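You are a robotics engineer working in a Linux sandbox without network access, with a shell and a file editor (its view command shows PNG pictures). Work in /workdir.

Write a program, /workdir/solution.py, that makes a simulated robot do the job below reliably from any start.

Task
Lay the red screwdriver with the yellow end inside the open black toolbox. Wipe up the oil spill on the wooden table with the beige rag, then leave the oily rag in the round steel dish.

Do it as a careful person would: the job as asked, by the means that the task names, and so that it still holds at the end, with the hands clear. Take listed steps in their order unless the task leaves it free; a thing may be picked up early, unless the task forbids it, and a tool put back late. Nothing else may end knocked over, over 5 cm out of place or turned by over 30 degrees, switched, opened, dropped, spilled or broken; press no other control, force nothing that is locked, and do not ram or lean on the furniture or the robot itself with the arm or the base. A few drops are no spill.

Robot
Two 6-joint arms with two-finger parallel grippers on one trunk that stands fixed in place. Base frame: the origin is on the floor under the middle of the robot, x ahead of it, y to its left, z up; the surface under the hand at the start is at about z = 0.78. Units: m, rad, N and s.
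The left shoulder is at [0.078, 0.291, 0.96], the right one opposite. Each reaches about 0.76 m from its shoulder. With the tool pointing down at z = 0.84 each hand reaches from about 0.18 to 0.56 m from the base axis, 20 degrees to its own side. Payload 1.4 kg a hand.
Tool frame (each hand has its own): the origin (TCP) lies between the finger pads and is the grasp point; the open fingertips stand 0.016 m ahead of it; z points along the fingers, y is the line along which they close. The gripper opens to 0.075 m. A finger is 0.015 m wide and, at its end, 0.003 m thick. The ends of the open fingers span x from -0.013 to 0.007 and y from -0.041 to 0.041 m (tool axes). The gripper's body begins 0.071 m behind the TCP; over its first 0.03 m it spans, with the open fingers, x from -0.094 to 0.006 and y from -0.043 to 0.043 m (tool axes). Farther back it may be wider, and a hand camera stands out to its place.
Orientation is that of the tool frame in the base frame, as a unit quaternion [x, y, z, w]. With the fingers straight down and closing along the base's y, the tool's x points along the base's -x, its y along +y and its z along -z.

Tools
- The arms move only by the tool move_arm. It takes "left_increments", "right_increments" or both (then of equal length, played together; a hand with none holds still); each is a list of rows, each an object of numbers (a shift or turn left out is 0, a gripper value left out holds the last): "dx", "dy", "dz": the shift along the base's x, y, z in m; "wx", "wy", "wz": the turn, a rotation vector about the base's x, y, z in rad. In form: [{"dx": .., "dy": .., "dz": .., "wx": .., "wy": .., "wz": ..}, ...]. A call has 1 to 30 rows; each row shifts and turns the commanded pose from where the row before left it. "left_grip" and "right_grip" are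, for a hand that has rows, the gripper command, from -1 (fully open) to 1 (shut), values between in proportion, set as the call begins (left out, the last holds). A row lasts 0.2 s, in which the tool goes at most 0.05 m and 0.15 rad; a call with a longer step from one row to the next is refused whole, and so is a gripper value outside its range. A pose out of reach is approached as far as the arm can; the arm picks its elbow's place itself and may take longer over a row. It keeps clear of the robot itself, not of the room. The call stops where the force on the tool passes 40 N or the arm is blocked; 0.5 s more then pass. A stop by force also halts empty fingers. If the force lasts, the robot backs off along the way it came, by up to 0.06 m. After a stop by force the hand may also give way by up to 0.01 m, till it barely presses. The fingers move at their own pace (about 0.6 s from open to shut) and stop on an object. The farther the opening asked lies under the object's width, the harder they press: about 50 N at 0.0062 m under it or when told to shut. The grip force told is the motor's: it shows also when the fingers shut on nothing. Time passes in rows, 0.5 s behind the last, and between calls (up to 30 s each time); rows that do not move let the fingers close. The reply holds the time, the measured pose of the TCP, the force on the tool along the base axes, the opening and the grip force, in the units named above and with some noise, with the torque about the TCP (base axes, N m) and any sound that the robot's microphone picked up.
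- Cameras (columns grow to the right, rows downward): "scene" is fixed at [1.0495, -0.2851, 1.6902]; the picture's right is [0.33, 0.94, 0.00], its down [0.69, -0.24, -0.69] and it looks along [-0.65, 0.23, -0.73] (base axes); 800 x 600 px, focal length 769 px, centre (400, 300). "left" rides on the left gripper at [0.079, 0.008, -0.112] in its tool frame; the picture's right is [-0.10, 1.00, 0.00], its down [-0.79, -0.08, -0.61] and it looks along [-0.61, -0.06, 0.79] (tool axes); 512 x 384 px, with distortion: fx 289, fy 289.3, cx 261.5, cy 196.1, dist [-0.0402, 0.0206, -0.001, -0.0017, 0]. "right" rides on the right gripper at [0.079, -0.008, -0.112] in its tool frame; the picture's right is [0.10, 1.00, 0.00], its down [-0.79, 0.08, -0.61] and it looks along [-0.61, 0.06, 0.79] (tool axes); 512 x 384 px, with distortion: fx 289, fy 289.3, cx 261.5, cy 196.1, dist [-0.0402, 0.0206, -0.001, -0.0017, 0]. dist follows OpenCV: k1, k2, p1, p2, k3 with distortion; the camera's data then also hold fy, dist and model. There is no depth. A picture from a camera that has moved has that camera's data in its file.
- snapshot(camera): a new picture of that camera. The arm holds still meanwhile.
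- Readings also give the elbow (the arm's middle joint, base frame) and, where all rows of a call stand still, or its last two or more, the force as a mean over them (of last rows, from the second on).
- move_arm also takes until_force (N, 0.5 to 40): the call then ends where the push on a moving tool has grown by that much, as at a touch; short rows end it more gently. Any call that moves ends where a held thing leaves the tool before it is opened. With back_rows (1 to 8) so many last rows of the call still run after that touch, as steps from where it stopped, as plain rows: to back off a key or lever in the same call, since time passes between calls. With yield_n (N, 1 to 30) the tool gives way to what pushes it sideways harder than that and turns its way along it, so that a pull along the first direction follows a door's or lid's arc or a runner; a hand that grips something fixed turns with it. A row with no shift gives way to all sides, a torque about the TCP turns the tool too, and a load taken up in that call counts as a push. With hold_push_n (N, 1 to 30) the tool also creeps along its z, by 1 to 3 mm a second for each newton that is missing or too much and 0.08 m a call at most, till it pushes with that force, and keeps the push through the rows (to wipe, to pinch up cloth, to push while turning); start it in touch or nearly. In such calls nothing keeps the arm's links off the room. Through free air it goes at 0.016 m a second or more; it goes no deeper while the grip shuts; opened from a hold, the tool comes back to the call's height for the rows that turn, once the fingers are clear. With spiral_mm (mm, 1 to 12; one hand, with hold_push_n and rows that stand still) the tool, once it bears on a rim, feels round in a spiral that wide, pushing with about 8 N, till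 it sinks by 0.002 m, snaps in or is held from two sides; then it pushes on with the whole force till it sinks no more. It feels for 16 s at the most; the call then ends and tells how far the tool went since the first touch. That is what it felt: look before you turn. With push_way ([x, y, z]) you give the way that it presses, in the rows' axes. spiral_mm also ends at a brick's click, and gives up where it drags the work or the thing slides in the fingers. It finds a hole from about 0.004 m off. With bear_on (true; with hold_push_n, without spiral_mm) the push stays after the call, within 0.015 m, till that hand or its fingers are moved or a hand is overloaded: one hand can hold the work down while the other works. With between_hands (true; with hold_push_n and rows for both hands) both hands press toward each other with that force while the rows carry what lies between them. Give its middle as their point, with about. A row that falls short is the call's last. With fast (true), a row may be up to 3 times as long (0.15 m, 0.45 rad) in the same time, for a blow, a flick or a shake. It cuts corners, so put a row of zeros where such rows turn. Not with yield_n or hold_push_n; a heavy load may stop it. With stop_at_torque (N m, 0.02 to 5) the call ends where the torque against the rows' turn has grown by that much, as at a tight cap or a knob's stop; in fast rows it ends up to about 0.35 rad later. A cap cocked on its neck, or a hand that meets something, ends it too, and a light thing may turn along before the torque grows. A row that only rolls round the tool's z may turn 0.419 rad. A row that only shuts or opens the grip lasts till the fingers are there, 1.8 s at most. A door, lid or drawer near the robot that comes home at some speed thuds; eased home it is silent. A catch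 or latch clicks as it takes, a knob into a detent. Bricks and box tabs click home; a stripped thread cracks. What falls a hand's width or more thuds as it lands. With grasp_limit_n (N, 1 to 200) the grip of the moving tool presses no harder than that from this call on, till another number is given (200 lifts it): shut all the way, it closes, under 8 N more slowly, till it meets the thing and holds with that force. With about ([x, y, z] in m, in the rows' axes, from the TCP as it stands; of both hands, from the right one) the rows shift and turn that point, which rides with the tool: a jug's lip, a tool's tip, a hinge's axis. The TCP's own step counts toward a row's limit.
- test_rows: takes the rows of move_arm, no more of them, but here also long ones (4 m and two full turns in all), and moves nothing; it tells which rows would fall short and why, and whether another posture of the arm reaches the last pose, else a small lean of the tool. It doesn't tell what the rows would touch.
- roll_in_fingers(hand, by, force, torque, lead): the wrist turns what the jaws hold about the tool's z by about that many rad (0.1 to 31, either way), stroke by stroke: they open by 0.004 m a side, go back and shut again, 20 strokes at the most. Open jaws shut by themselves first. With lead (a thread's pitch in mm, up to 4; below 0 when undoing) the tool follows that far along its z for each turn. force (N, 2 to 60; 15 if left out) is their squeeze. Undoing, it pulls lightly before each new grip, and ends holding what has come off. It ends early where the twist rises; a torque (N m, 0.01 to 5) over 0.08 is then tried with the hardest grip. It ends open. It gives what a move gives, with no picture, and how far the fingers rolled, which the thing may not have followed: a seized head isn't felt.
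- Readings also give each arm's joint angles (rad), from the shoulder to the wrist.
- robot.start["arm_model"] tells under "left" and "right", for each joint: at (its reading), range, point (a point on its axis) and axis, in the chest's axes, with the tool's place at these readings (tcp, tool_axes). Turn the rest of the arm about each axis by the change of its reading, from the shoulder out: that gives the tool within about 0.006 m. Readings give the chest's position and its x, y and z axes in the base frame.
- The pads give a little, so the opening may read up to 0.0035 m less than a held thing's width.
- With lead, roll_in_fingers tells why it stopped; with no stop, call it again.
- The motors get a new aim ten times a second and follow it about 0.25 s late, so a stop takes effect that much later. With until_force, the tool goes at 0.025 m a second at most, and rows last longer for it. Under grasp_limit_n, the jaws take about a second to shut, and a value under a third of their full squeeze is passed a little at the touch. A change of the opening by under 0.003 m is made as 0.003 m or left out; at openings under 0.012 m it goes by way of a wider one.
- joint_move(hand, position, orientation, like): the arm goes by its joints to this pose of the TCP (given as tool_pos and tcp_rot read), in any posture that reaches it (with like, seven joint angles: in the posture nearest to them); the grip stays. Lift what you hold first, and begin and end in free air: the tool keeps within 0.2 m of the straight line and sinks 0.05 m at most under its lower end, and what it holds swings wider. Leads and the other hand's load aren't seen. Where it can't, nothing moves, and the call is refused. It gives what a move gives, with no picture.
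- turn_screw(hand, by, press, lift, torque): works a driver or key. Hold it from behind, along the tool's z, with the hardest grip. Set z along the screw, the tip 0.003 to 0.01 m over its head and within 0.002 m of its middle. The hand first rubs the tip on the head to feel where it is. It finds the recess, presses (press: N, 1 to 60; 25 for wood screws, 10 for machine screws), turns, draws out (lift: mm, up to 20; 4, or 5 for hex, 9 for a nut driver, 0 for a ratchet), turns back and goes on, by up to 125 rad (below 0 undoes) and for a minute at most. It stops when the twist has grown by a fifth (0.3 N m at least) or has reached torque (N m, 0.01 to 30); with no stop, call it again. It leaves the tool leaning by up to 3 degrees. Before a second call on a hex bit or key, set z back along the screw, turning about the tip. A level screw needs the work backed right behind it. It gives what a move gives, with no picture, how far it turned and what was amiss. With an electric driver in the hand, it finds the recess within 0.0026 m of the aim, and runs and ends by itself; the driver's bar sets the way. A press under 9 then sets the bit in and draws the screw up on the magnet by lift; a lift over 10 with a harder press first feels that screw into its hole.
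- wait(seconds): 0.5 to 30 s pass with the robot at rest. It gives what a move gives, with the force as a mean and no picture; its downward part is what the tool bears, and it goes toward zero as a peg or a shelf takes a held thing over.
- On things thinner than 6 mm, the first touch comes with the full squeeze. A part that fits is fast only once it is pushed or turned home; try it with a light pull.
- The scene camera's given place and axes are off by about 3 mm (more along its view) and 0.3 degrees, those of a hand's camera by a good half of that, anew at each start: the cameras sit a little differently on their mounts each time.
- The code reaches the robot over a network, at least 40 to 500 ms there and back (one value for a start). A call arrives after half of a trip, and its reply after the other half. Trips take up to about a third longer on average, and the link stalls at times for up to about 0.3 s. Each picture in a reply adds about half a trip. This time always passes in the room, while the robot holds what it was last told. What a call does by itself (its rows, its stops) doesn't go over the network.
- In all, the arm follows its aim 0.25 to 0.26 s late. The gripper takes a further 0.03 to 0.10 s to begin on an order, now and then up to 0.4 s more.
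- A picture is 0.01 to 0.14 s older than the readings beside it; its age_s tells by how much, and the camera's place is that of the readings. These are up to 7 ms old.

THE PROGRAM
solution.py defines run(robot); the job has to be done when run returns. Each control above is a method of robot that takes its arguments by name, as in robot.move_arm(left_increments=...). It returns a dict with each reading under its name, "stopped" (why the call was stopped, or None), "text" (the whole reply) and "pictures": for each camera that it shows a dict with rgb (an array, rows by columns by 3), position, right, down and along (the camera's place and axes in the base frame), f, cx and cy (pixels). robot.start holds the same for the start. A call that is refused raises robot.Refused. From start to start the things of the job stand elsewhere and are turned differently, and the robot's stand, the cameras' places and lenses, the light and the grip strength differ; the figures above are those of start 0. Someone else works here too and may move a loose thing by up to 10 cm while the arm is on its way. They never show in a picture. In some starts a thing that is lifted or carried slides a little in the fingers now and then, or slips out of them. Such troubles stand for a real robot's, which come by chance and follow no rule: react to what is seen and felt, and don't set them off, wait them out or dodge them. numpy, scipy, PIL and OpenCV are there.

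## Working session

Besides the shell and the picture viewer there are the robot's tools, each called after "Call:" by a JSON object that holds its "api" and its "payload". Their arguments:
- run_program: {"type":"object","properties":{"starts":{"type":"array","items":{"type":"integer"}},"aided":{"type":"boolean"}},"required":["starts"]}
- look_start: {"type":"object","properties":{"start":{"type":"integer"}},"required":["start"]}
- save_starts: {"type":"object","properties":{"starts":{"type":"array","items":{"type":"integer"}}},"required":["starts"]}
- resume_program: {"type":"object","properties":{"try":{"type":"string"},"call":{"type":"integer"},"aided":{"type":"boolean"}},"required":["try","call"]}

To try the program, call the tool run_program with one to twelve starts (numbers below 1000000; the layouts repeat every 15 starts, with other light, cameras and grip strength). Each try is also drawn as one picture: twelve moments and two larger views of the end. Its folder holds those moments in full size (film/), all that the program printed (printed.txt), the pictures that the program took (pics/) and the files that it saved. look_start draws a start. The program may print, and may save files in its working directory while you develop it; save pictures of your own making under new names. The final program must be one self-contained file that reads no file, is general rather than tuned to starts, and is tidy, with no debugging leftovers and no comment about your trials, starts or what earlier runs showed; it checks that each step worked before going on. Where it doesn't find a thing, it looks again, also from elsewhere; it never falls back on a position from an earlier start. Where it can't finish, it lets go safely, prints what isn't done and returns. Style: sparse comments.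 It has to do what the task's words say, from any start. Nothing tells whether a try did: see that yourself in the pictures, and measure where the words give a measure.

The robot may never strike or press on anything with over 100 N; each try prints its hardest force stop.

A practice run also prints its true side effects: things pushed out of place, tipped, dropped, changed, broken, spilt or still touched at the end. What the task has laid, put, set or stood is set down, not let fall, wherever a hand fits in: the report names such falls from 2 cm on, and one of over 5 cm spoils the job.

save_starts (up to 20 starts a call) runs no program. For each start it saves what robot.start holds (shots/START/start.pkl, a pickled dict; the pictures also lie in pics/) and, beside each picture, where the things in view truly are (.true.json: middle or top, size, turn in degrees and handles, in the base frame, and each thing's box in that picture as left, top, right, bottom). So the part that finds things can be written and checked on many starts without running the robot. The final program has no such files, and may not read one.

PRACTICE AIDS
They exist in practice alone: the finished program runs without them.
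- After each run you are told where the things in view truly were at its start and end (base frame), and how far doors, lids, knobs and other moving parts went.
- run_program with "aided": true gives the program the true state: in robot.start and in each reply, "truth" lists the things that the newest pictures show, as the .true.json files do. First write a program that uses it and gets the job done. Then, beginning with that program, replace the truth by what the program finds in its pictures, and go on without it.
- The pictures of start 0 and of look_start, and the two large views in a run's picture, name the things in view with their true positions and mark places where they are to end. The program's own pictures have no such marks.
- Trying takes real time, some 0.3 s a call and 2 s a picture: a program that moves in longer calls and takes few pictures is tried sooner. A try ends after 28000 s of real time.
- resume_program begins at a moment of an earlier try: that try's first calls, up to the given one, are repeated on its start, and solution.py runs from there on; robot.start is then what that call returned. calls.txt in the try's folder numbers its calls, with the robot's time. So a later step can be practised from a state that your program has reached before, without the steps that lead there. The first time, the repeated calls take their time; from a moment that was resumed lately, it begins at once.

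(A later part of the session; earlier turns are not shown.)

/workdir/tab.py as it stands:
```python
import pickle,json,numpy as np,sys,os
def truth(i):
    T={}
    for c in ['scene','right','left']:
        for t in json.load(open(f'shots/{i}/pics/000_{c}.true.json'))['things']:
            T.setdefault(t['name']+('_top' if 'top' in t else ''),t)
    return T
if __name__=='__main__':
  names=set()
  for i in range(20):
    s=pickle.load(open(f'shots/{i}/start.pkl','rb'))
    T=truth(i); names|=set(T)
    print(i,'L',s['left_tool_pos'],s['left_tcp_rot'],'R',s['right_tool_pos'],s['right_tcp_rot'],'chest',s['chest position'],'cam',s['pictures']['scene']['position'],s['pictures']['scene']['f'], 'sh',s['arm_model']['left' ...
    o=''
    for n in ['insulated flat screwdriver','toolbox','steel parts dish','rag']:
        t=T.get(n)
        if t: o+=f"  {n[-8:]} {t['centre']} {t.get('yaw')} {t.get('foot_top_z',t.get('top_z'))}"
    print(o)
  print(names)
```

View /workdir/v/a.png

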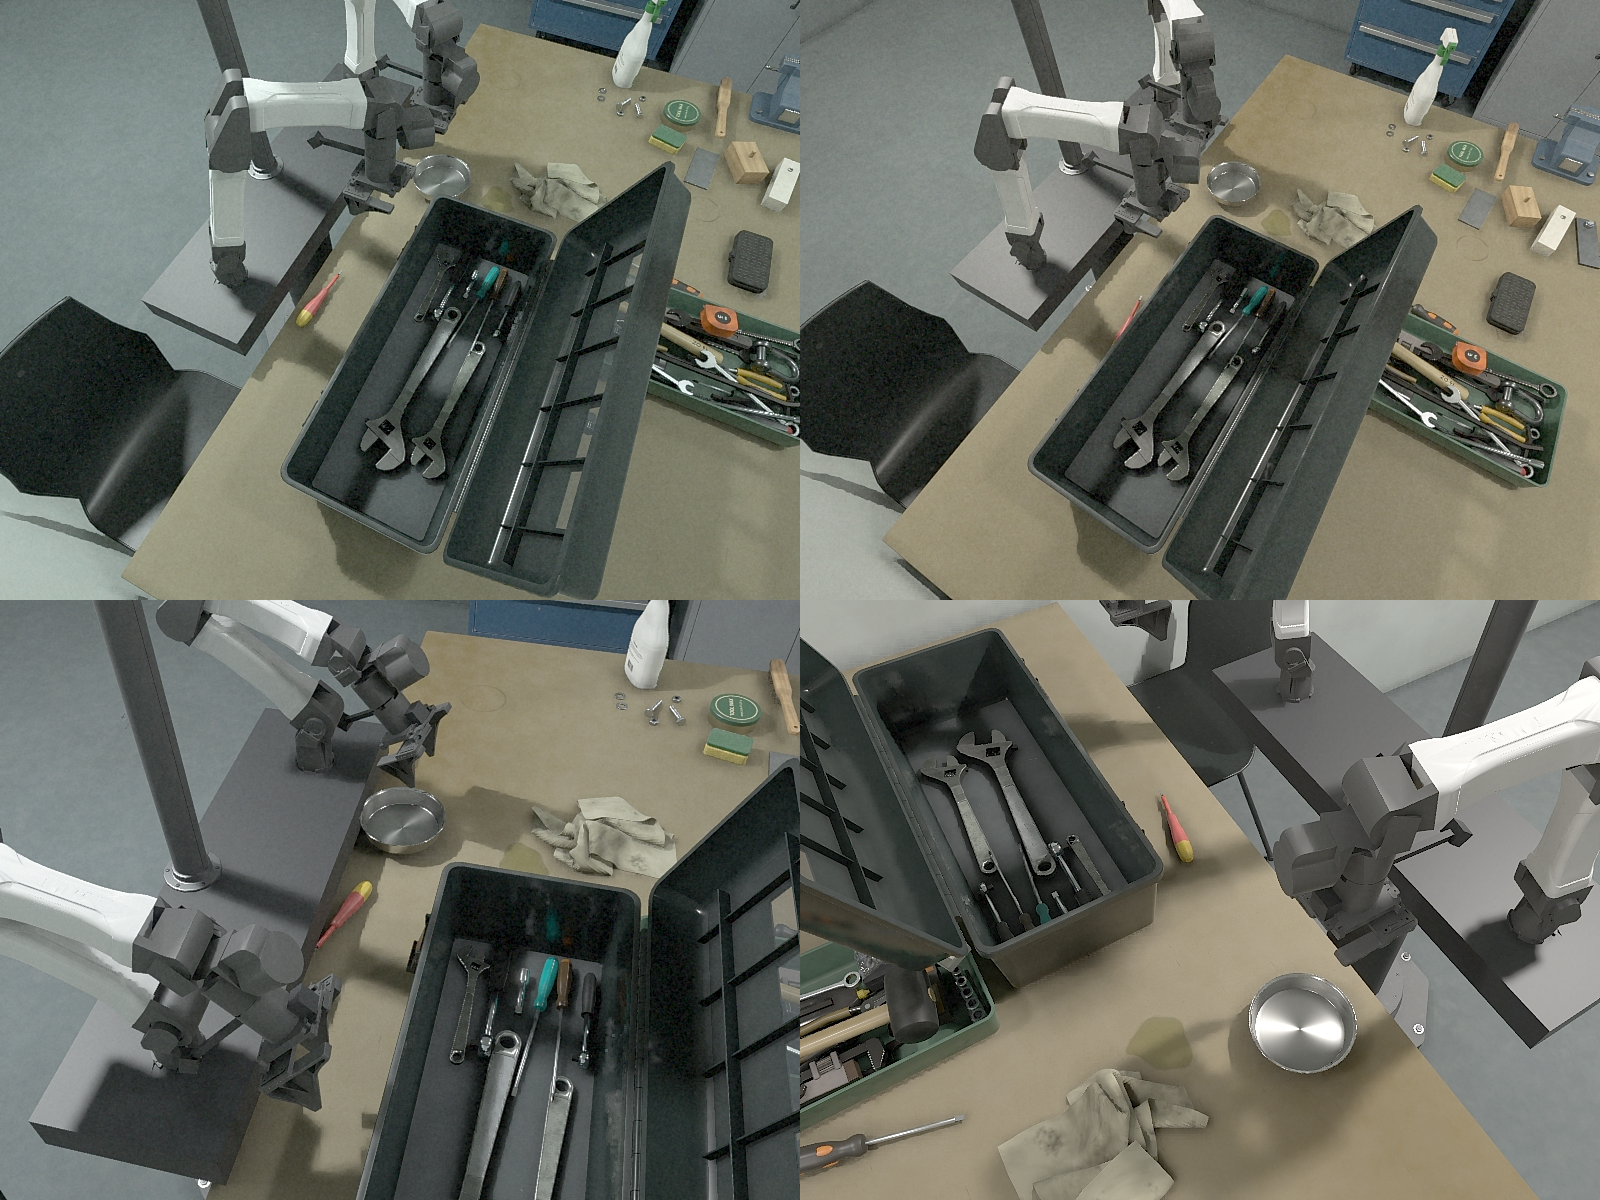

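```bash
cd /workdir; cat > solution.py <<'E'
import numpy as np, time, pickle
from scipy.spatial.transform import Rotation as Rot
def rows(d,w,n):
    d=np.array(d)/n; w=np.array(w)/n
    return [dict(dx=d[0],dy=d[1],dz=d[2],wx=w[0],wy=w[1],wz=w[2]) for _ in range(n)]
def run(robot):
    def show(r):
        print(r['t'],r['stopped'],r['left_tool_pos'],r['left_tcp_rot'],r['left_wrist_force'],r['right_tool_pos'],r['right_tcp_rot'],r['right_wrist_force'],list(r['pictures']),time.time())
    show(robot.start)
    print([a for a in dir(robot) if not a.startswith('_')])
    r=robot.move_arm(left_increments=rows([0.2,0,0.08],[0,0,0],8),right_increments=rows([0.15,-0.2,0.12],[0,0,0],8)); show(r)
    print(r['text']); print(r.keys())
    r=robot.move_arm(left_increments=rows([0,0,0],[0,0,0],2),right_increments=rows([0,0,0],[0,0,0],2)); show(r)
    print(r['text'])
    r=robot.move_arm(left_increments=rows([0,0,0],[0,0,0],2),right_increments=rows([0,0,0],[0,0,0],2)); show(r)
    for c in ['scene','left','right']:
        r=robot.snapshot(camera=c); print(r.keys(), r['text'],time.time())
    r=robot.test_rows(left_increments=rows([0.4,0,-0.2],[0,0,0],4)); print(r)
    r=robot.move_arm(left_increments=rows([0.08,0,-0.05],[0,0,0],12),right_increments=rows([0,0,0],[0,0,1.57],12),right_grip=1,left_grip=1); show(r)
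    for c in ['scene','left','right']:
        r=robot.snapshot(camera=c)
    r=robot.move_arm(left_increments=rows([-0.1,0,-0.1],[0,0,1.2],12),right_increments=rows([0,0,0],[0,0,-1.57],12),right_grip=0.3,left_grip=0.3); show(r)
    for c in ['scene','left','right']:
        r=robot.snapshot(camera=c)
    r=robot.move_arm(left_increments=rows([0,0,0],[0,0,-1.6],12),right_increments=rows([0,0,0],[0,0,-1.57],12),right_grip=-1); show(r)
    for c in ['scene','left','right']:
        r=robot.snapshot(camera=c)
    r=robot.wait(seconds=1); print(r['text'])
E
```

```text
(no output)
```

Call:
{"api": "run_program", "payload": {"starts": [0], "aided": true}}

```text
start 0: the program ran to its end; ended at 23 s after 20 calls; force stops 0; side effects: none; picture: runs/003_start0/film.png
truly, at the start (base frame, m): insulated flat screwdriver middle [0.287, -0.15, 0.792], turned 51.0 degrees; toolbox top [0.53, -0.44, 0.784], turned -180.0 degrees; rag middle [0.621, 0.144, 0.793], its own corners [[0.597, 0.082, 0.781], [0.498, 0.185, 0.794], [0.596, 0.165, 0.805], [0.755, 0.075, 0.781]], 27% lying open; parts dish top [0.274, 0.105, 0.794], turned 152.0 degrees; front-end toolbox latch middle [0.38, -0.235, 0.873], turned to 165.0 degrees (shut 0.0, open 165.0); steel parts dish middle [0.274, 0.105, 0.801], turned 152.0 degrees; small adjustable wrench jaw middle [0.461, -0.169, 0.791], slid to 0.0107 (shut 0.0, open 0.023); small adjustable wrench worm middle [0.457, -0.187, 0.79], turned to 1161.3 degrees (shut 0.0, open 2555.0); small adjustable wrench middle [0.452, -0.249, 0.79], turned 90.0 degrees; large ratchet middle [0.49, -0.234, 0.798], turned -90.0 degrees; short extension bar middle [0.53, -0.215, 0.792], turned -90.0 degrees; teal flat screwdriver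 middle [0.556, -0.264, 0.792], turned -97.0 degrees; large ratchet lever middle [0.503, -0.319, 0.803], turned to 25.0 degrees (shut -25.0, open 25.0); brown cross-head screwdriver middle [0.59, -0.265, 0.796], turned -90.0 degrees; small ratchet middle [0.624, -0.243, 0.795], turned -90.0 degrees; toolbox middle [0.526, -0.44, 0.855], turned -180.0 degrees
truly, at the end (base frame, m): insulated flat screwdriver middle [0.287, -0.15, 0.792], turned 51.0 degrees; toolbox top [0.53, -0.44, 0.784], turned -180.0 degrees; rag middle [0.621, 0.144, 0.793], its own corners [[0.597, 0.082, 0.781], [0.498, 0.185, 0.794], [0.596, 0.165, 0.805], [0.755, 0.075, 0.781]], 27% lying open; parts dish top [0.274, 0.105, 0.794], turned 152.0 degrees; steel parts dish middle [0.274, 0.105, 0.801], turned 152.0 degrees; front-end toolbox latch middle [0.38, -0.235, 0.873], turned to 165.0 degrees (shut 0.0, open 165.0); small adjustable wrench worm middle [0.457, -0.187, 0.79], turned to 1161.3 degrees (shut 0.0, open 2555.0); small adjustable wrench jaw middle [0.461, -0.169, 0.791], slid to 0.0107 (shut 0.0, open 0.023); small adjustable wrench middle [0.452, -0.249, 0.79], turned 90.0 degrees; large ratchet middle [0.49, -0.234, 0.798], turned -90.0 degrees; short extension bar middle [0.53, -0.215, 0.792], turned -90.0 degrees; large ratchet lever middle [0.503, -0.319, 0.803], turned to 25.0 degrees (shut -25.0, open 25.0); teal flat screwdriver middle [0.556, -0.264, 0.792], turned -97.0 degrees; brown cross-head screwdriver middle [0.59, -0.265, 0.796], turned -90.0 degrees; toolbox middle [0.526, -0.44, 0.855], turned -180.0 degrees; small ratchet middle [0.624, -0.243, 0.795], turned -90.0 degrees
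truly, parts that move: front-end toolbox latch turns from 0 (shut) to 165 (open) degrees: 165 at the start, 165 to 165 on the way, 165 at the end; small adjustable wrench jaw slides from 0 (shut) to 23 (open) mm: 10.7 at the start, 10.7 to 10.7 on the way, 10.7 at the end; small adjustable wrench worm turns from 0 (shut) to 2555 (open) degrees: 1161.3 at the start, 1161.3 to 1161.3 on the way, 1161.3 at the end; large ratchet lever turns from -25 (shut) to 25 (open) degrees: 25 at the start, 25 to 25 on the way, 25 at the end
 'size': [0.205, 0.053, 0.011], 'yaw': 90.0, 'tilt': 1, 'foot_top_z': [0.782, 0.797]}, {'name': 'large ratchet', 'centre': [0.49, -0.234, 0.798], 'size': [0.212, 0.035, 0.033], 'yaw': -90.0, 'tilt': 2, 'foot_top_z': [0.778, 0.819]}, {'name': 'short extension bar', 'centre': [0.53, -0.215, 0.792], 'size': [0.075, 0.017, 0.017], 'yaw': -90.0, 'tilt': 4, 'foot_top_z': [0.781, 0.803]}, {'name': 'large ratchet lever', 'centre': [0.503, -0.319, 0.803], 'moves': 'turns', 'axis': [1.0, 0.0, 0.0], 'pivot': [0.501, -0.323, 0.802], 'now': 25.0, 'shut_open': [-25.0, 25.0]}, {'name': 'teal flat screwdriver', 'centre': [0.556, -0.264, 0.792], 'size': [0.237, 0.022, 0.019], 'yaw': -97.0, 'tilt': 2, 'foot_top_z': [0.777, 0.806]}, {'name': 'brown cross-head screwdriver', 'centre': [0.59, -0.265, 0.796], 'size': [0.24, 0.021, 0.019], 'yaw': -90.0, 'tilt': 13, 'foot_top_z': [0.783, 0.81]}, {'name': 'toolbox', 'centre': [0.526, -0.44, 0.855], 'size': [0.289, 0.67, 0.15], 'yaw': -180.0, 'tilt': 0, 'foot_top_z': [0.78, 0.93]}, {'name': 'small ratchet', 'centre': [0.624, -0.243, 0.795], 'size': [0.162, 0.026, 0.025], 'yaw': -90.0, 'tilt': 2, 'foot_top_z': [0.78, 0.81]}], 'pictures': {}}
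9.2 None [0.4415, 0.1478, 0.9603] [-0.004, 1.0, -0.002, 0.0] [-10.3, 2.9, -4.3] [0.3532, -0.1901, 1.0172] [-0.706, 0.708, 0.001, 0.001] [1.9, 1.0, 1.1] [] 1798952328.425787
14.3 None [0.3466, 0.1505, 0.8575] [-0.565, 0.825, 0.001, -0.004] [5.0, -0.6, -0.3] [0.3522, -0.1885, 1.0173] [-0.01, 1.0, -0.001, 0.002] [-1.6, -0.3, -1.2] [] 1798952333.2263827
19.3 None [0.3461, 0.1486, 0.8599] [0.193, 0.981, -0.003, 0.003] [3.1, -1.2, 0.4] [0.354, -0.1897, 1.0182] [0.702, 0.713, -0.006, 0.0] [2.0, 0.1, -0.2] [] 1798952337.8893378
t: 23.0
left_tool_pos: [0.3461, 0.1486, 0.8598]
left_tcp_rot: [0.193, 0.981, -0.003, 0.003]
left_wrist_force: [0.4, 0.7, -0.1]
left_mean force: [0.39, 0.13, 0.67]
left_torque: [-0.02, 0.0, 0.04]
left_grip_width: 0.026
left_finger_force: 0.1
left_joint angles: [0.473, 0.443, 0.0, 1.766, 0.925, 1.566, 0.086]
left_elbow: [0.1789, 0.239, 1.1978]
right_tool_pos: [0.354, -0.1897, 1.0182]
right_tcp_rot: [0.702, 0.713, -0.006, 0.0]
right_wrist_force: [1.9, -0.3, 1.1]
right_mean force: [2.41, 0.52, 1.1]
right_torque: [-0.02, 0.01, 0.0]
right_grip_width: 0.0747
right_finger_force: 0.1
right_joint angles: [0.225, 0.133, 0.0, 1.531, 1.487, 1.576, 1.778]
right_elbow: [0.1139, -0.2881, 1.2219]
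chest position: [0.0001, 0.0, 0.9599]
chest axes: [[1.0, 0.0, 0.0], [0.0, 1.0, 0.0], [0.0, 0.0, 1.0]]
```

```bash
cd /workdir; ls -R runs/003_start0; cut -c1-420 runs/003_start0/printed.txt | head -70; cut -c1-200 runs/003_start0/calls.txt
```

```text
runs/003_start0:
calls.txt
film
film.png
pics
printed.txt
solution.py

runs/003_start0/film:
00_0s.png
01_0s.png
02_4s.png
03_4s.png
04_10s.png
05_10s.png
06_15s.png
07_15s.png
08_20s.png
09_20s.png
10_23s.png
11_23s.png

runs/003_start0/pics:
000_left.json
000_left.png
000_right.json
000_right.png
000_scene.json
000_scene.png
004_scene.json
004_scene.png
005_left.json
005_left.png
006_right.json
006_right.png
009_scene.json
009_scene.png
010_left.json
010_left.png
011_right.json
011_right.png
013_scene.json
013_scene.png
014_left.json
014_left.png
015_right.json
015_right.png
017_scene.json
017_scene.png
018_left.json
018_left.png
019_right.json
019_right.png
0.0 None [0.2982, 0.1472, 0.983] [-0.001, 1.0, -0.002, -0.002] [0.4, 0.4, -0.1] [0.3077, -0.128, 0.9826] [-0.004, 1.0, -0.002, 0.0] [0.4, 0.3, 0.2] ['scene', 'right', 'left'] 1798952320.4200354
['Refused', 'start']
1.4 None [0.3632, 0.1447, 1.0096] [-0.002, 1.0, -0.004, 0.002] [-6.8, 2.9, -3.3] [0.3527, -0.1906, 1.02] [-0.002, 1.0, -0.004, 0.003] [-2.1, 1.2, -0.4] [] 1798952321.5414457
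t: 1.4
left_tool_pos: [0.3632, 0.1447, 1.0096]
left_tcp_rot: [-0.002, 1.0, -0.004, 0.002]
left_wrist_force: [-6.8, 2.9, -3.3]
left_torque: [0.0, -0.05, 0.07]
left_grip_width: 0.075
left_finger_force: 0.2
left_joint angles: [0.419, 0.436, 0.0, 1.171, 1.527, 1.566, 0.421]
left_elbow: [0.1802, 0.247, 1.1989]
left hand out of reach, approached as far as the arm can: row 3 (row 3: joint 4 at its end (1 is at the shoulder); short by 0.01 m and 0.0 rad)
right_tool_pos: [0.3527, -0.1906, 1.02]
right_tcp_rot: [-0.002, 1.0, -0.004, 0.003]
right_wrist_force: [-2.1, 1.2, -0.4]
right_torque: [-0.02, -0.03, -0.11]
right_grip_width: 0.075
right_finger_force: 0.1
right_joint angles: [0.319, 0.333, 0.0, 1.274, 1.531, 1.581, 0.316]
right_elbow: [0.1611, -0.267, 1.209]
right hand out of reach, approached as far as the arm can: row 3 (row 3: joint 4 at its end (1 is at the shoulder); short by 0.02 m and 0.0 rad)
left joints allow a turn about the tool's z of: [2.618, -1.571]
right joints allow a turn about the tool's z of: [1.745, -2.443]
chest position: [0.0001, 0.0, 0.9599]
chest axes: [[1.0, 0.0, 0.0], [0.0, 1.0, 0.0], [0.0, 0.0, 1.0]]
dict_keys(['stopped', 'text', 't', 'left_tool_pos', 'left_tcp_rot', 'left_wrist_force', 'left_torque', 'left_grip_width', 'left_finger_force', 'left_joint angles', 'left_elbow', 'left hand out of reach, approached as far as the arm can', 'right_tool_pos', 'right_tcp_rot', 'right_wrist_force', 'right_torque', 'right_grip_width', 'right_finger_force', 'right_joint angles', 'right_elbow', 'right hand out of reach, appro
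2.7 None [0.3632, 0.1447, 1.0097] [-0.002, 1.0, -0.004, 0.003] [-5.3, 0.7, -3.2] [0.3527, -0.1904, 1.0199] [-0.002, 1.0, -0.004, 0.003] [-3.7, -0.6, -2.8] [] 1798952322.475727
t: 2.7
left_tool_pos: [0.3632, 0.1447, 1.0097]
left_tcp_rot: [-0.002, 1.0, -0.004, 0.003]
left_wrist_force: [-5.3, 0.7, -3.2]
left_mean force: [-5.38, 1.4, -2.55]
left_torque: [-0.03, -0.05, 0.02]
left_grip_width: 0.075
left_finger_force: 0.1
left_joint angles: [0.419, 0.436, 0.0, 1.171, 1.527, 1.566, 0.422]
left_elbow: [0.1802, 0.247, 1.1989]
right_tool_pos: [0.3527, -0.1904, 1.0199]
right_tcp_rot: [-0.002, 1.0, -0.004, 0.003]
right_wrist_force: [-3.7, -0.6, -2.8]
right_mean force: [-4.07, -0.96, -2.51]
right_torque: [0.0, -0.08, -0.02]
right_grip_width: 0.075
right_finger_force: 0.0
right_joint angles: [0.319, 0.333, 0.0, 1.274, 1.531, 1.581, 0.318]
right_elbow: [0.1611, -0.267, 1.209]
left joints allow a turn about the tool's z of: [2.618, -1.571]
right joints allow a turn about the tool's z of: [1.745, -2.443]
chest position: [0.0001, 0.0, 0.9599]
chest axes: [[1.0, 0.0, 0.0], [0.0, 1.0, 0.0], [0.0, 0.0, 1.0]]
4.0 None [0.3633, 0.1447, 1.0097] [-0.002, 1.0, -0.004, 0.003] [-4.2, 2.1, -2.5] [0.3527, -0.1904, 1.0199] [-0.002, 1.0, -0.004, 0.003] [-3.3, -0.6, -2.6] [] 1798952323.2697036
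dict_keys(['stopped', 'text', 'taken', 'truth', 'pictures']) taken 1798952324.4360156
dict_keys(['stopped', 'text', 'taken', 'truth', 'pictures']) taken 1798952325.2170684
dict_keys(['stopped', 'text', 'taken', 'truth', 'pictures']) taken 1798952325.9965868
{'stopped': None, 'text': 'left hand would fall short: row 1, 2, 3, 4 (row 1: joint 4 at its end (1 is at the shoulder); short by 0.05 m and 0.0 rad; no clear posture reaches the last pose from here)', 'left hand would fall short': 'row 1, 2, 3, 4 (row 1: joint 4 at its end (1 is at the shoulder); short by 0.05 m and 0.0 rad; no clear posture reaches the last pose from here)', 'truth': [{'name': 'insulated flat screw
9.2 None [0.4415, 0.1478, 0.9603] [-0.004, 1.0, -0.002, 0.0] [-10.3, 2.9, -4.3] [0.3532, -0.1901, 1.0172] [-0.706, 0.708, 0.001, 0.001] [1.9, 1.0, 1.1] [] 1798952328.425787
14.3 None [0.3466, 0.1505, 0.8575] [-0.565, 0.825, 0.001, -0.004] [5.0, -0.6, -0.3] [0.3522, -0.1885, 1.0173] [-0.01, 1.0, -0.001, 0.002] [-1.6, -0.3, -1.2] [] 1798952333.2263827
19.3 None [0.3461, 0.1486, 0.8599] [0.193, 0.981, -0.003, 0.003] [3.1, -1.2, 0.4] [0.354, -0.1897, 1.0182] [0.702, 0.713, -0.006, 0.0] [2.0, 0.1, -0.2] [] 1798952337.8893378
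t: 23.0
left_tool_pos: [0.3461, 0.1486, 0.8598]
left_tcp_rot: [0.193, 0.981, -0.003, 0.003]
left_wrist_force: [0.4, 0.7, -0.1]
left_mean force: [0.39, 0.13, 0.67]
left_torque: [-0.02, 0.0, 0.04]
left_grip_width: 0.026
left_finger_force: 0.1
left_joint angles: [0.473, 0.443, 0.0, 1.766, 0.925, 1.566, 0.086]
left_elbow: [0.1789, 0.239, 1.1978]
right_tool_pos: [0.354, -0.1897, 1.0182]
1 1.4 s move_arm
2 2.7 s move_arm
3 4.0 s move_arm
4 4.4 s snapshot
5 4.9 s snapshot
6 5.4 s snapshot
7 5.9 s test_rows
8 9.2 s move_arm
9 9.6 s snapshot
10 10.1 s snapshot
11 10.7 s snapshot
12 14.3 s move_arm
13 14.7 s snapshot
14 15.3 s snapshot
15 15.8 s snapshot
16 19.3 s move_arm
17 19.7 s snapshot
18 20.3 s snapshot
19 20.8 s snapshot
20 23.0 s wait
```

View /workdir/runs/003_start0/film.png

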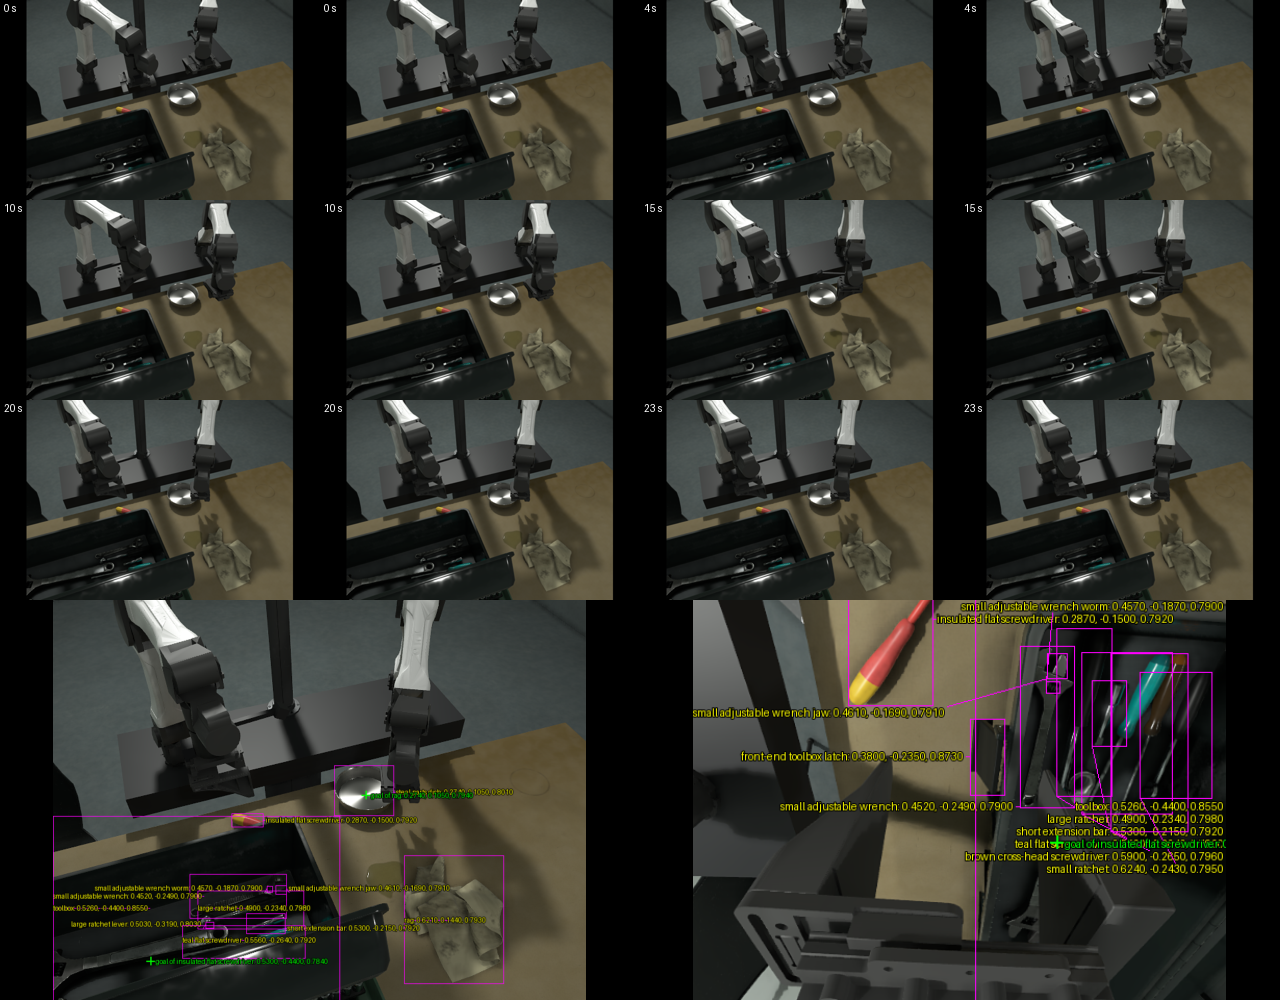

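```bash
cd /workdir; cat > kin0.py <<'E'
import pickle,numpy as np
from scipy.spatial.transform import Rotation as Rot
np.set_printoptions(precision=4,suppress=True)
for st in [0,7]:
  s=pickle.load(open(f'shots/{st}/start.pkl','rb'))
  for h in ['left','right']:
    m=s['arm_model'][h]
    R=np.eye(3);p=np.zeros(3)
    q=[0,0,0,np.pi/2,0,np.pi/2,0]
    print(h,m['at'])
    for i in range(7):
        a=np.array(m['axis'][i]);c=np.array(m['point'][i])
        print(i,R@c+p,R@a)
        Ri=Rot.from_rotvec(a*(q[i]-m['at'][i])).as_matrix()
        p=p+R@(c-Ri@c);R=R@Ri
    print(R@m['tcp']+p,(R@np.array(m['tool_axes']).T).T)
E
python3 kin0.py
python3 -c "
import cv2,numpy as np
ims=[cv2.imread(f'runs/003_start0/pics/{n}_scene.png')[20:400,200:640] for n in ['004','009','013','017']]
ims=[cv2.resize((255*(s/255.)**0.5).astype('uint8'),None,fx=1.7,fy=1.7,interpolation=cv2.INTER_CUBIC) for s in ims]
cv2.imwrite('v/a.png',np.vstack([np.hstack(ims[:2]),np.hstack(ims[2:])]))
ims=[cv2.imread(f'runs/003_start0/pics/{n}.png') for n in ['005_left','010_left','014_left','018_left','011_right','015_right']]
ims=[(255*(s/255.)**0.7).astype('uint8') for s in ims]
cv2.imwrite('v/b.png',np.vstack([np.hstack(ims[:3]),np.hstack(ims[3:])]))
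"
```

```text
left [0.49288, 0.18954, 0.0, 1.6064, 1.34931, 1.56521, 0.49358]
0 [ 0.06    0.3    -0.0409] [ 0.  0. -1.]
1 [ 0.08  0.3  -0.  ] [0.0001 1.     0.    ]
2 [ 0.08  0.3  -0.  ] [0. 0. 0.]
3 [0.08  0.3   0.264] [ 0.0001  1.     -0.    ]
4 [0.325  0.2999 0.3239] [ 0.0001  1.     -0.    ]
5 [0.399  0.3    0.3634] [ 0.0001 -0.      1.    ]
6 [0.4343 0.3    0.3239] [-1.      0.      0.0001]
[0.5653 0.3    0.2799] [[-0.0001  0.     -1.    ]
 [ 0.      1.     -0.    ]
 [ 1.     -0.     -0.0001]]
right [0.53564, 0.25726, 0.0, 1.5235, 1.36293, 1.57586, 0.52779]
0 [ 0.06   -0.3    -0.0409] [0. 0. 1.]
1 [ 0.08 -0.3   0.  ] [-0.  1.  0.]
2 [ 0.08 -0.3   0.  ] [0. 0. 0.]
3 [ 0.08  -0.3    0.264] [-0.  1. -0.]
4 [ 0.325  -0.2999  0.324 ] [-0.  1.  0.]
5 [ 0.3989 -0.3     0.3635] [-0.0001 -0.     -1.    ]
6 [ 0.4343 -0.3     0.324 ] [ 1.  0. -0.]
[ 0.5652 -0.3     0.28  ] [[ 0. -0. -1.]
 [-0.  1. -0.]
 [ 1.  0. -0.]]
left [0.00942, -0.90513, 0.0, 2.86199, 0.50388, 1.59122, -0.26459]
0 [ 0.06    0.3    -0.0409] [ 0.  0. -1.]
1 [0.08 0.3  0.  ] [-0.  1.  0.]
2 [0.08 0.3  0.  ] [0. 0. 0.]
3 [0.08   0.2999 0.264 ] [-0.  1.  0.]
4 [0.3249 0.3    0.324 ] [-0.  1.  0.]
5 [0.399  0.3    0.3635] [0. 0. 1.]
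6 [0.4342 0.3    0.324 ] [-1. -0. -0.]
[0.5653 0.3    0.28  ] [[ 0.     -0.     -1.    ]
 [-0.0001  1.0001  0.0001]
 [ 1.      0.      0.    ]]
right [-0.00489, -0.9046, 0.0, 2.85955, 0.503, 1.5687, -0.26581]
0 [ 0.06   -0.3    -0.0409] [0. 0. 1.]
1 [ 0.08 -0.3   0.  ] [0.0001 1.     0.    ]
2 [ 0.08 -0.3   0.  ] [0. 0. 0.]
3 [ 0.0801 -0.2999  0.264 ] [0.0001 1.     0.    ]
4 [ 0.3251 -0.3     0.3239] [0.0001 1.     0.    ]
5 [ 0.399  -0.3     0.3633] [-0.     -0.0001 -1.    ]
6 [ 0.4343 -0.3001  0.3239] [ 1. -0. -0.]
[ 0.5653 -0.3     0.2799] [[ 0. -0. -1.]
 [ 0.  1. -0.]
 [ 1. -0. -0.]]
```

View /workdir/v/a.png

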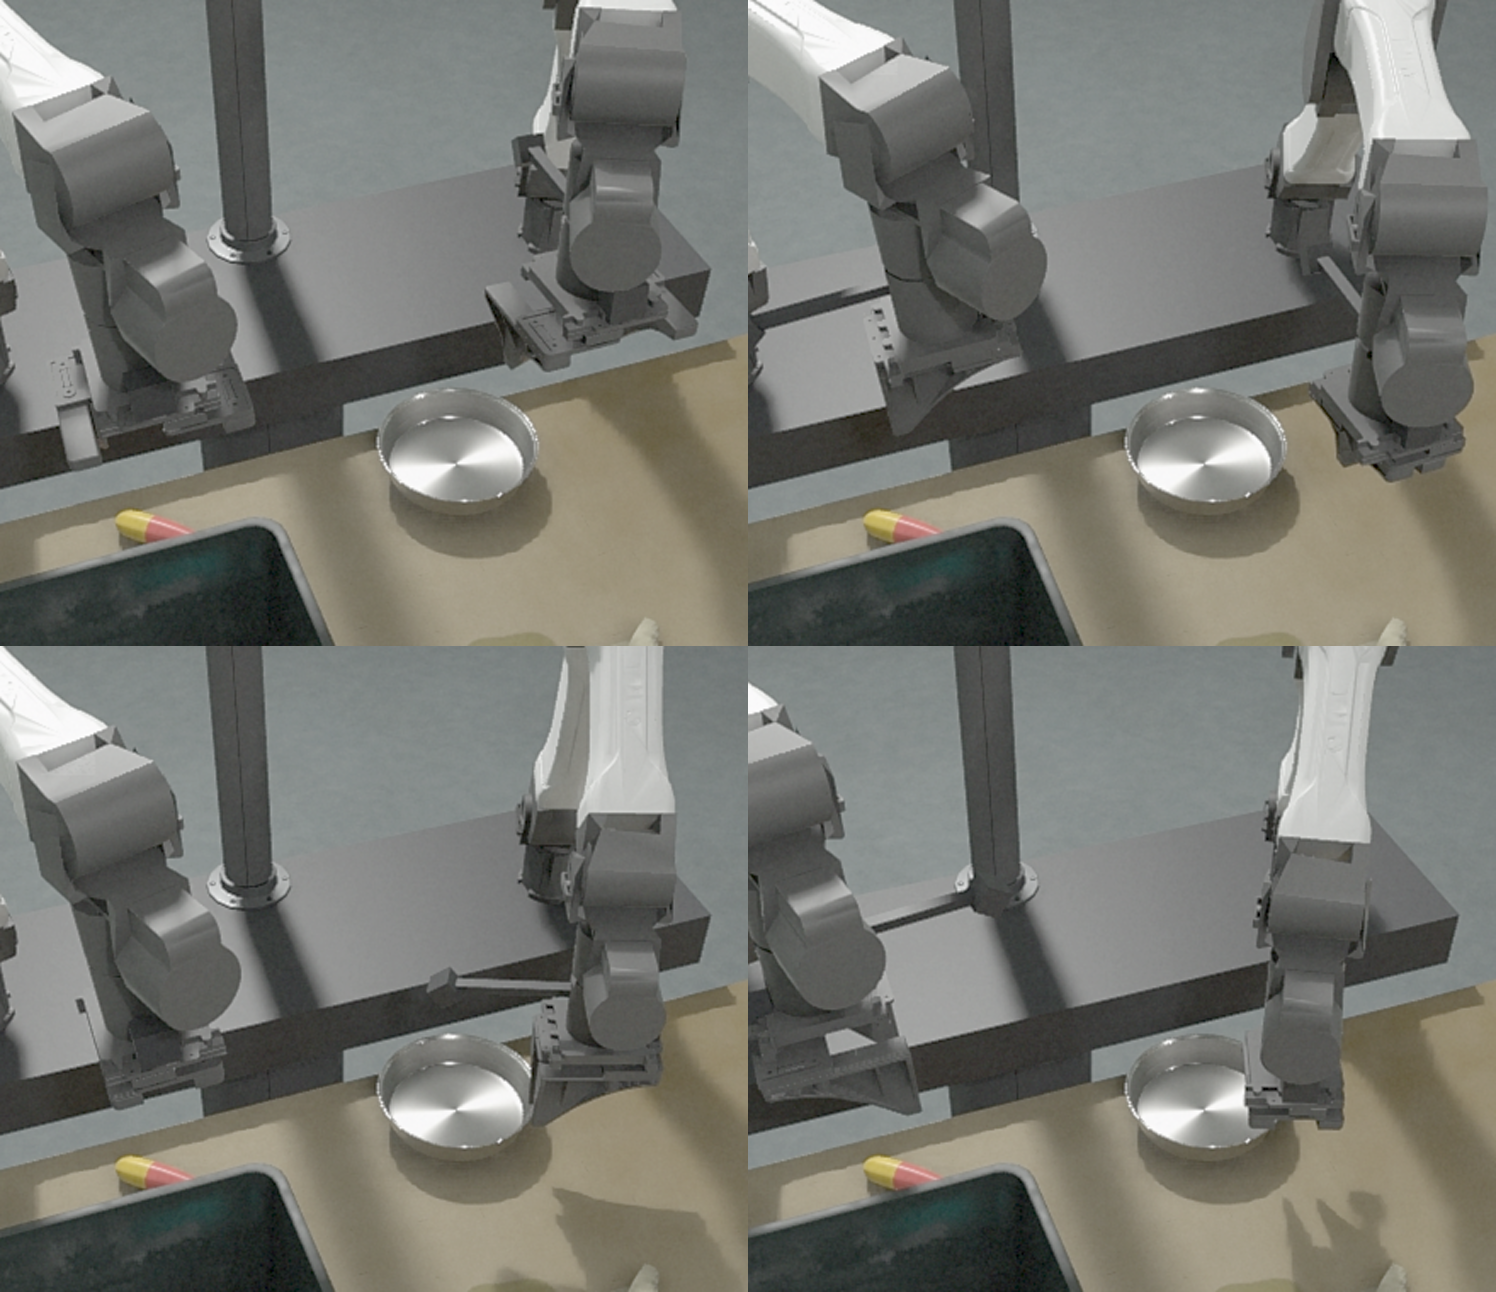

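View /workdir/v/b.png

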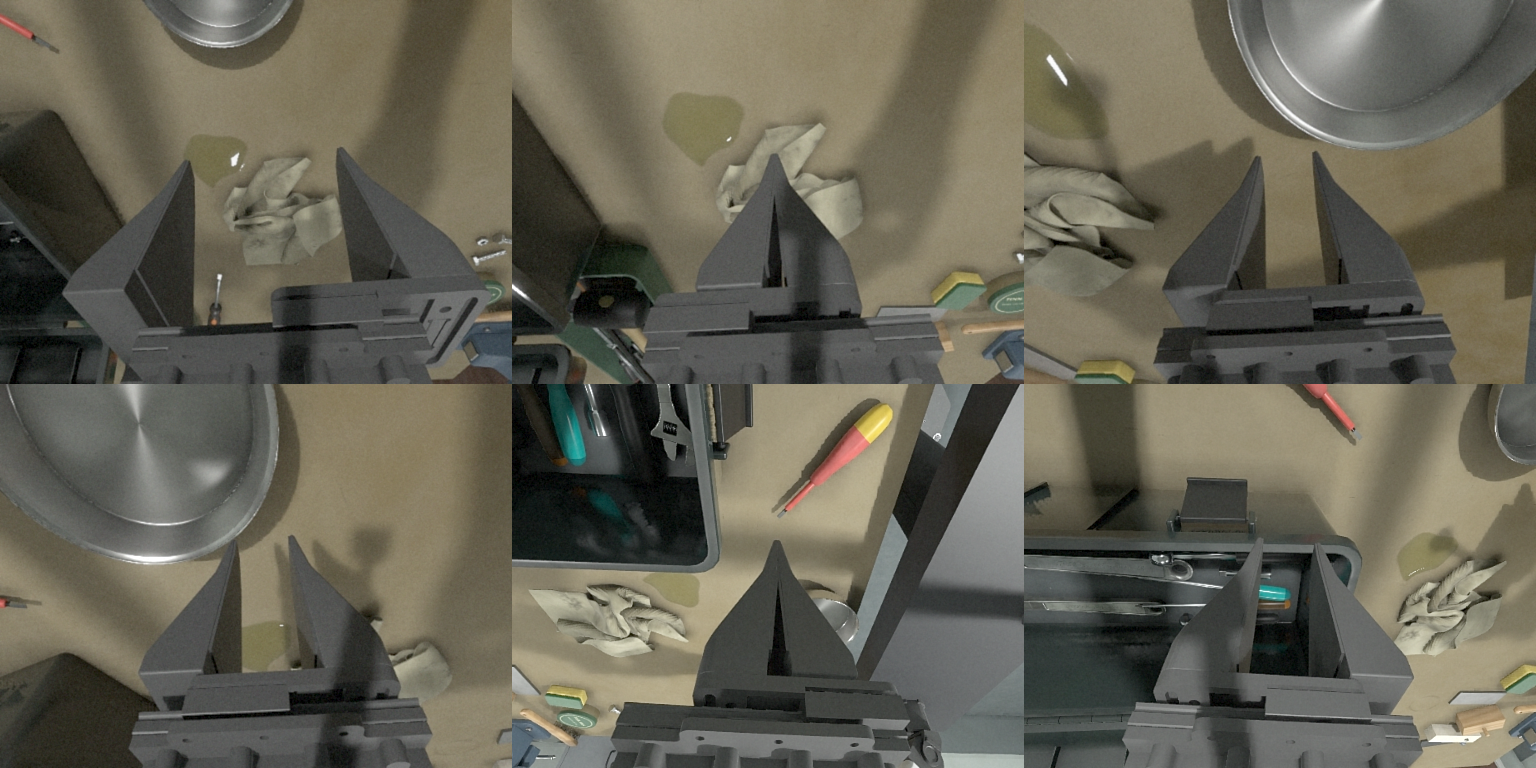

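```bash
cd /workdir; cat > lib0.py <<'E'
import numpy as np, cv2, pickle, json
from scipy.spatial.transform import Rotation as Rot
np.set_printoptions(precision=4,suppress=True,linewidth=160)
class Cam:
    def __init__(s,p):
        s.rgb=p['rgb']; s.p=np.array(p['position'],float)
        s.R=np.array([p['right'],p['down'],p['along']],float).T
        s.K=np.array([[p['f'],0,p['cx']],[0,p.get('fy',p['f']),p['cy']],[0,0,1.]])
        s.d=np.array(p.get('dist',[0]*5),float)
    def proj(s,P):
        P=np.asarray(P,float); c=(P-s.p)@s.R
        z=np.maximum(c[...,2],1e-3); x=c[...,0]/z;y=c[...,1]/z
        r=np.minimum(x*x+y*y,3);k1,k2,p1,p2,k3=s.d
        g=1+k1*r+k2*r*r
        u=x*g+2*p1*x*y+p2*(r+2*x*x); v=y*g+p1*(r+2*y*y)+2*p2*x*y
        return np.stack([u*s.K[0,0]+s.K[0,2],v*s.K[1,1]+s.K[1,2]],-1)
    def ray(s,uv):
        uv=np.asarray(uv,float).reshape(-1,1,2)
        n=cv2.undistortPoints(uv,s.K,s.d).reshape(-1,2)
        return np.c_[n,np.ones(len(n))]@s.R.T
    def plane(s,uv,z):
        d=s.ray(uv); return s.p+d*((z-s.p[2])/d[:,2:3])
    def ortho(s,z,x0=0.1,x1=0.9,y0=-0.5,y1=0.5,res=0.002):
        X,Y=np.meshgrid(np.arange(x0,x1,res),np.arange(y0,y1,res),indexing='ij')
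        uv=s.proj(np.stack([X,Y,X*0+z],-1)).astype('float32')
        return cv2.remap(s.rgb,uv[...,0],uv[...,1],cv2.INTER_LINEAR)
def start(i): return pickle.load(open(f'shots/{i}/start.pkl','rb'))
def load(path):
    p=json.load(open(path+'.json')); p['rgb']=cv2.imread(path+'.png')[:,:,::-1].copy(); return p
def gam(a,g=0.7): return (255*(a/255.)**g).astype('uint8')
def grid(ims,n,name):
    while len(ims)%n: ims=ims+[ims[0]*0]
    cv2.imwrite(f'v/{name}.png',np.vstack([np.hstack(ims[i:i+n]) for i in range(0,len(ims),n)])[:,:,::-1])
E
cat > o1.py <<'E'
from lib0 import *
from tab import truth
ims=[]
for i in [0,3,8,11]:
    s=start(i);T=truth(i)
    for c in ['scene','right','left']:
        o=gam(Cam(s['pictures'][c]).ortho(0.79))
        px=lambda p:(int((p[1]+.5)/.002),int((p[0]-.1)/.002))
        t=T['insulated flat screwdriver'];a=np.radians(t['yaw']);d=np.array([np.cos(a),np.sin(a),0])*.0835
        cv2.line(o,px(t['centre']-d),px(t['centre']+d),(0,255,255),1)
        cv2.drawMarker(o,px(T['steel parts dish']['centre']),(0,255,255),0,8)
        cv2.drawMarker(o,px(T['rag']['corners'][0]),(0,255,255),0,8)
        cv2.drawMarker(o,px(T['rag']['corners'][2]),(0,255,255),0,8)
        ims.append(o[:350])
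grid(ims,3,'a')
E
python3 o1.py
```

```text
(no output)
```

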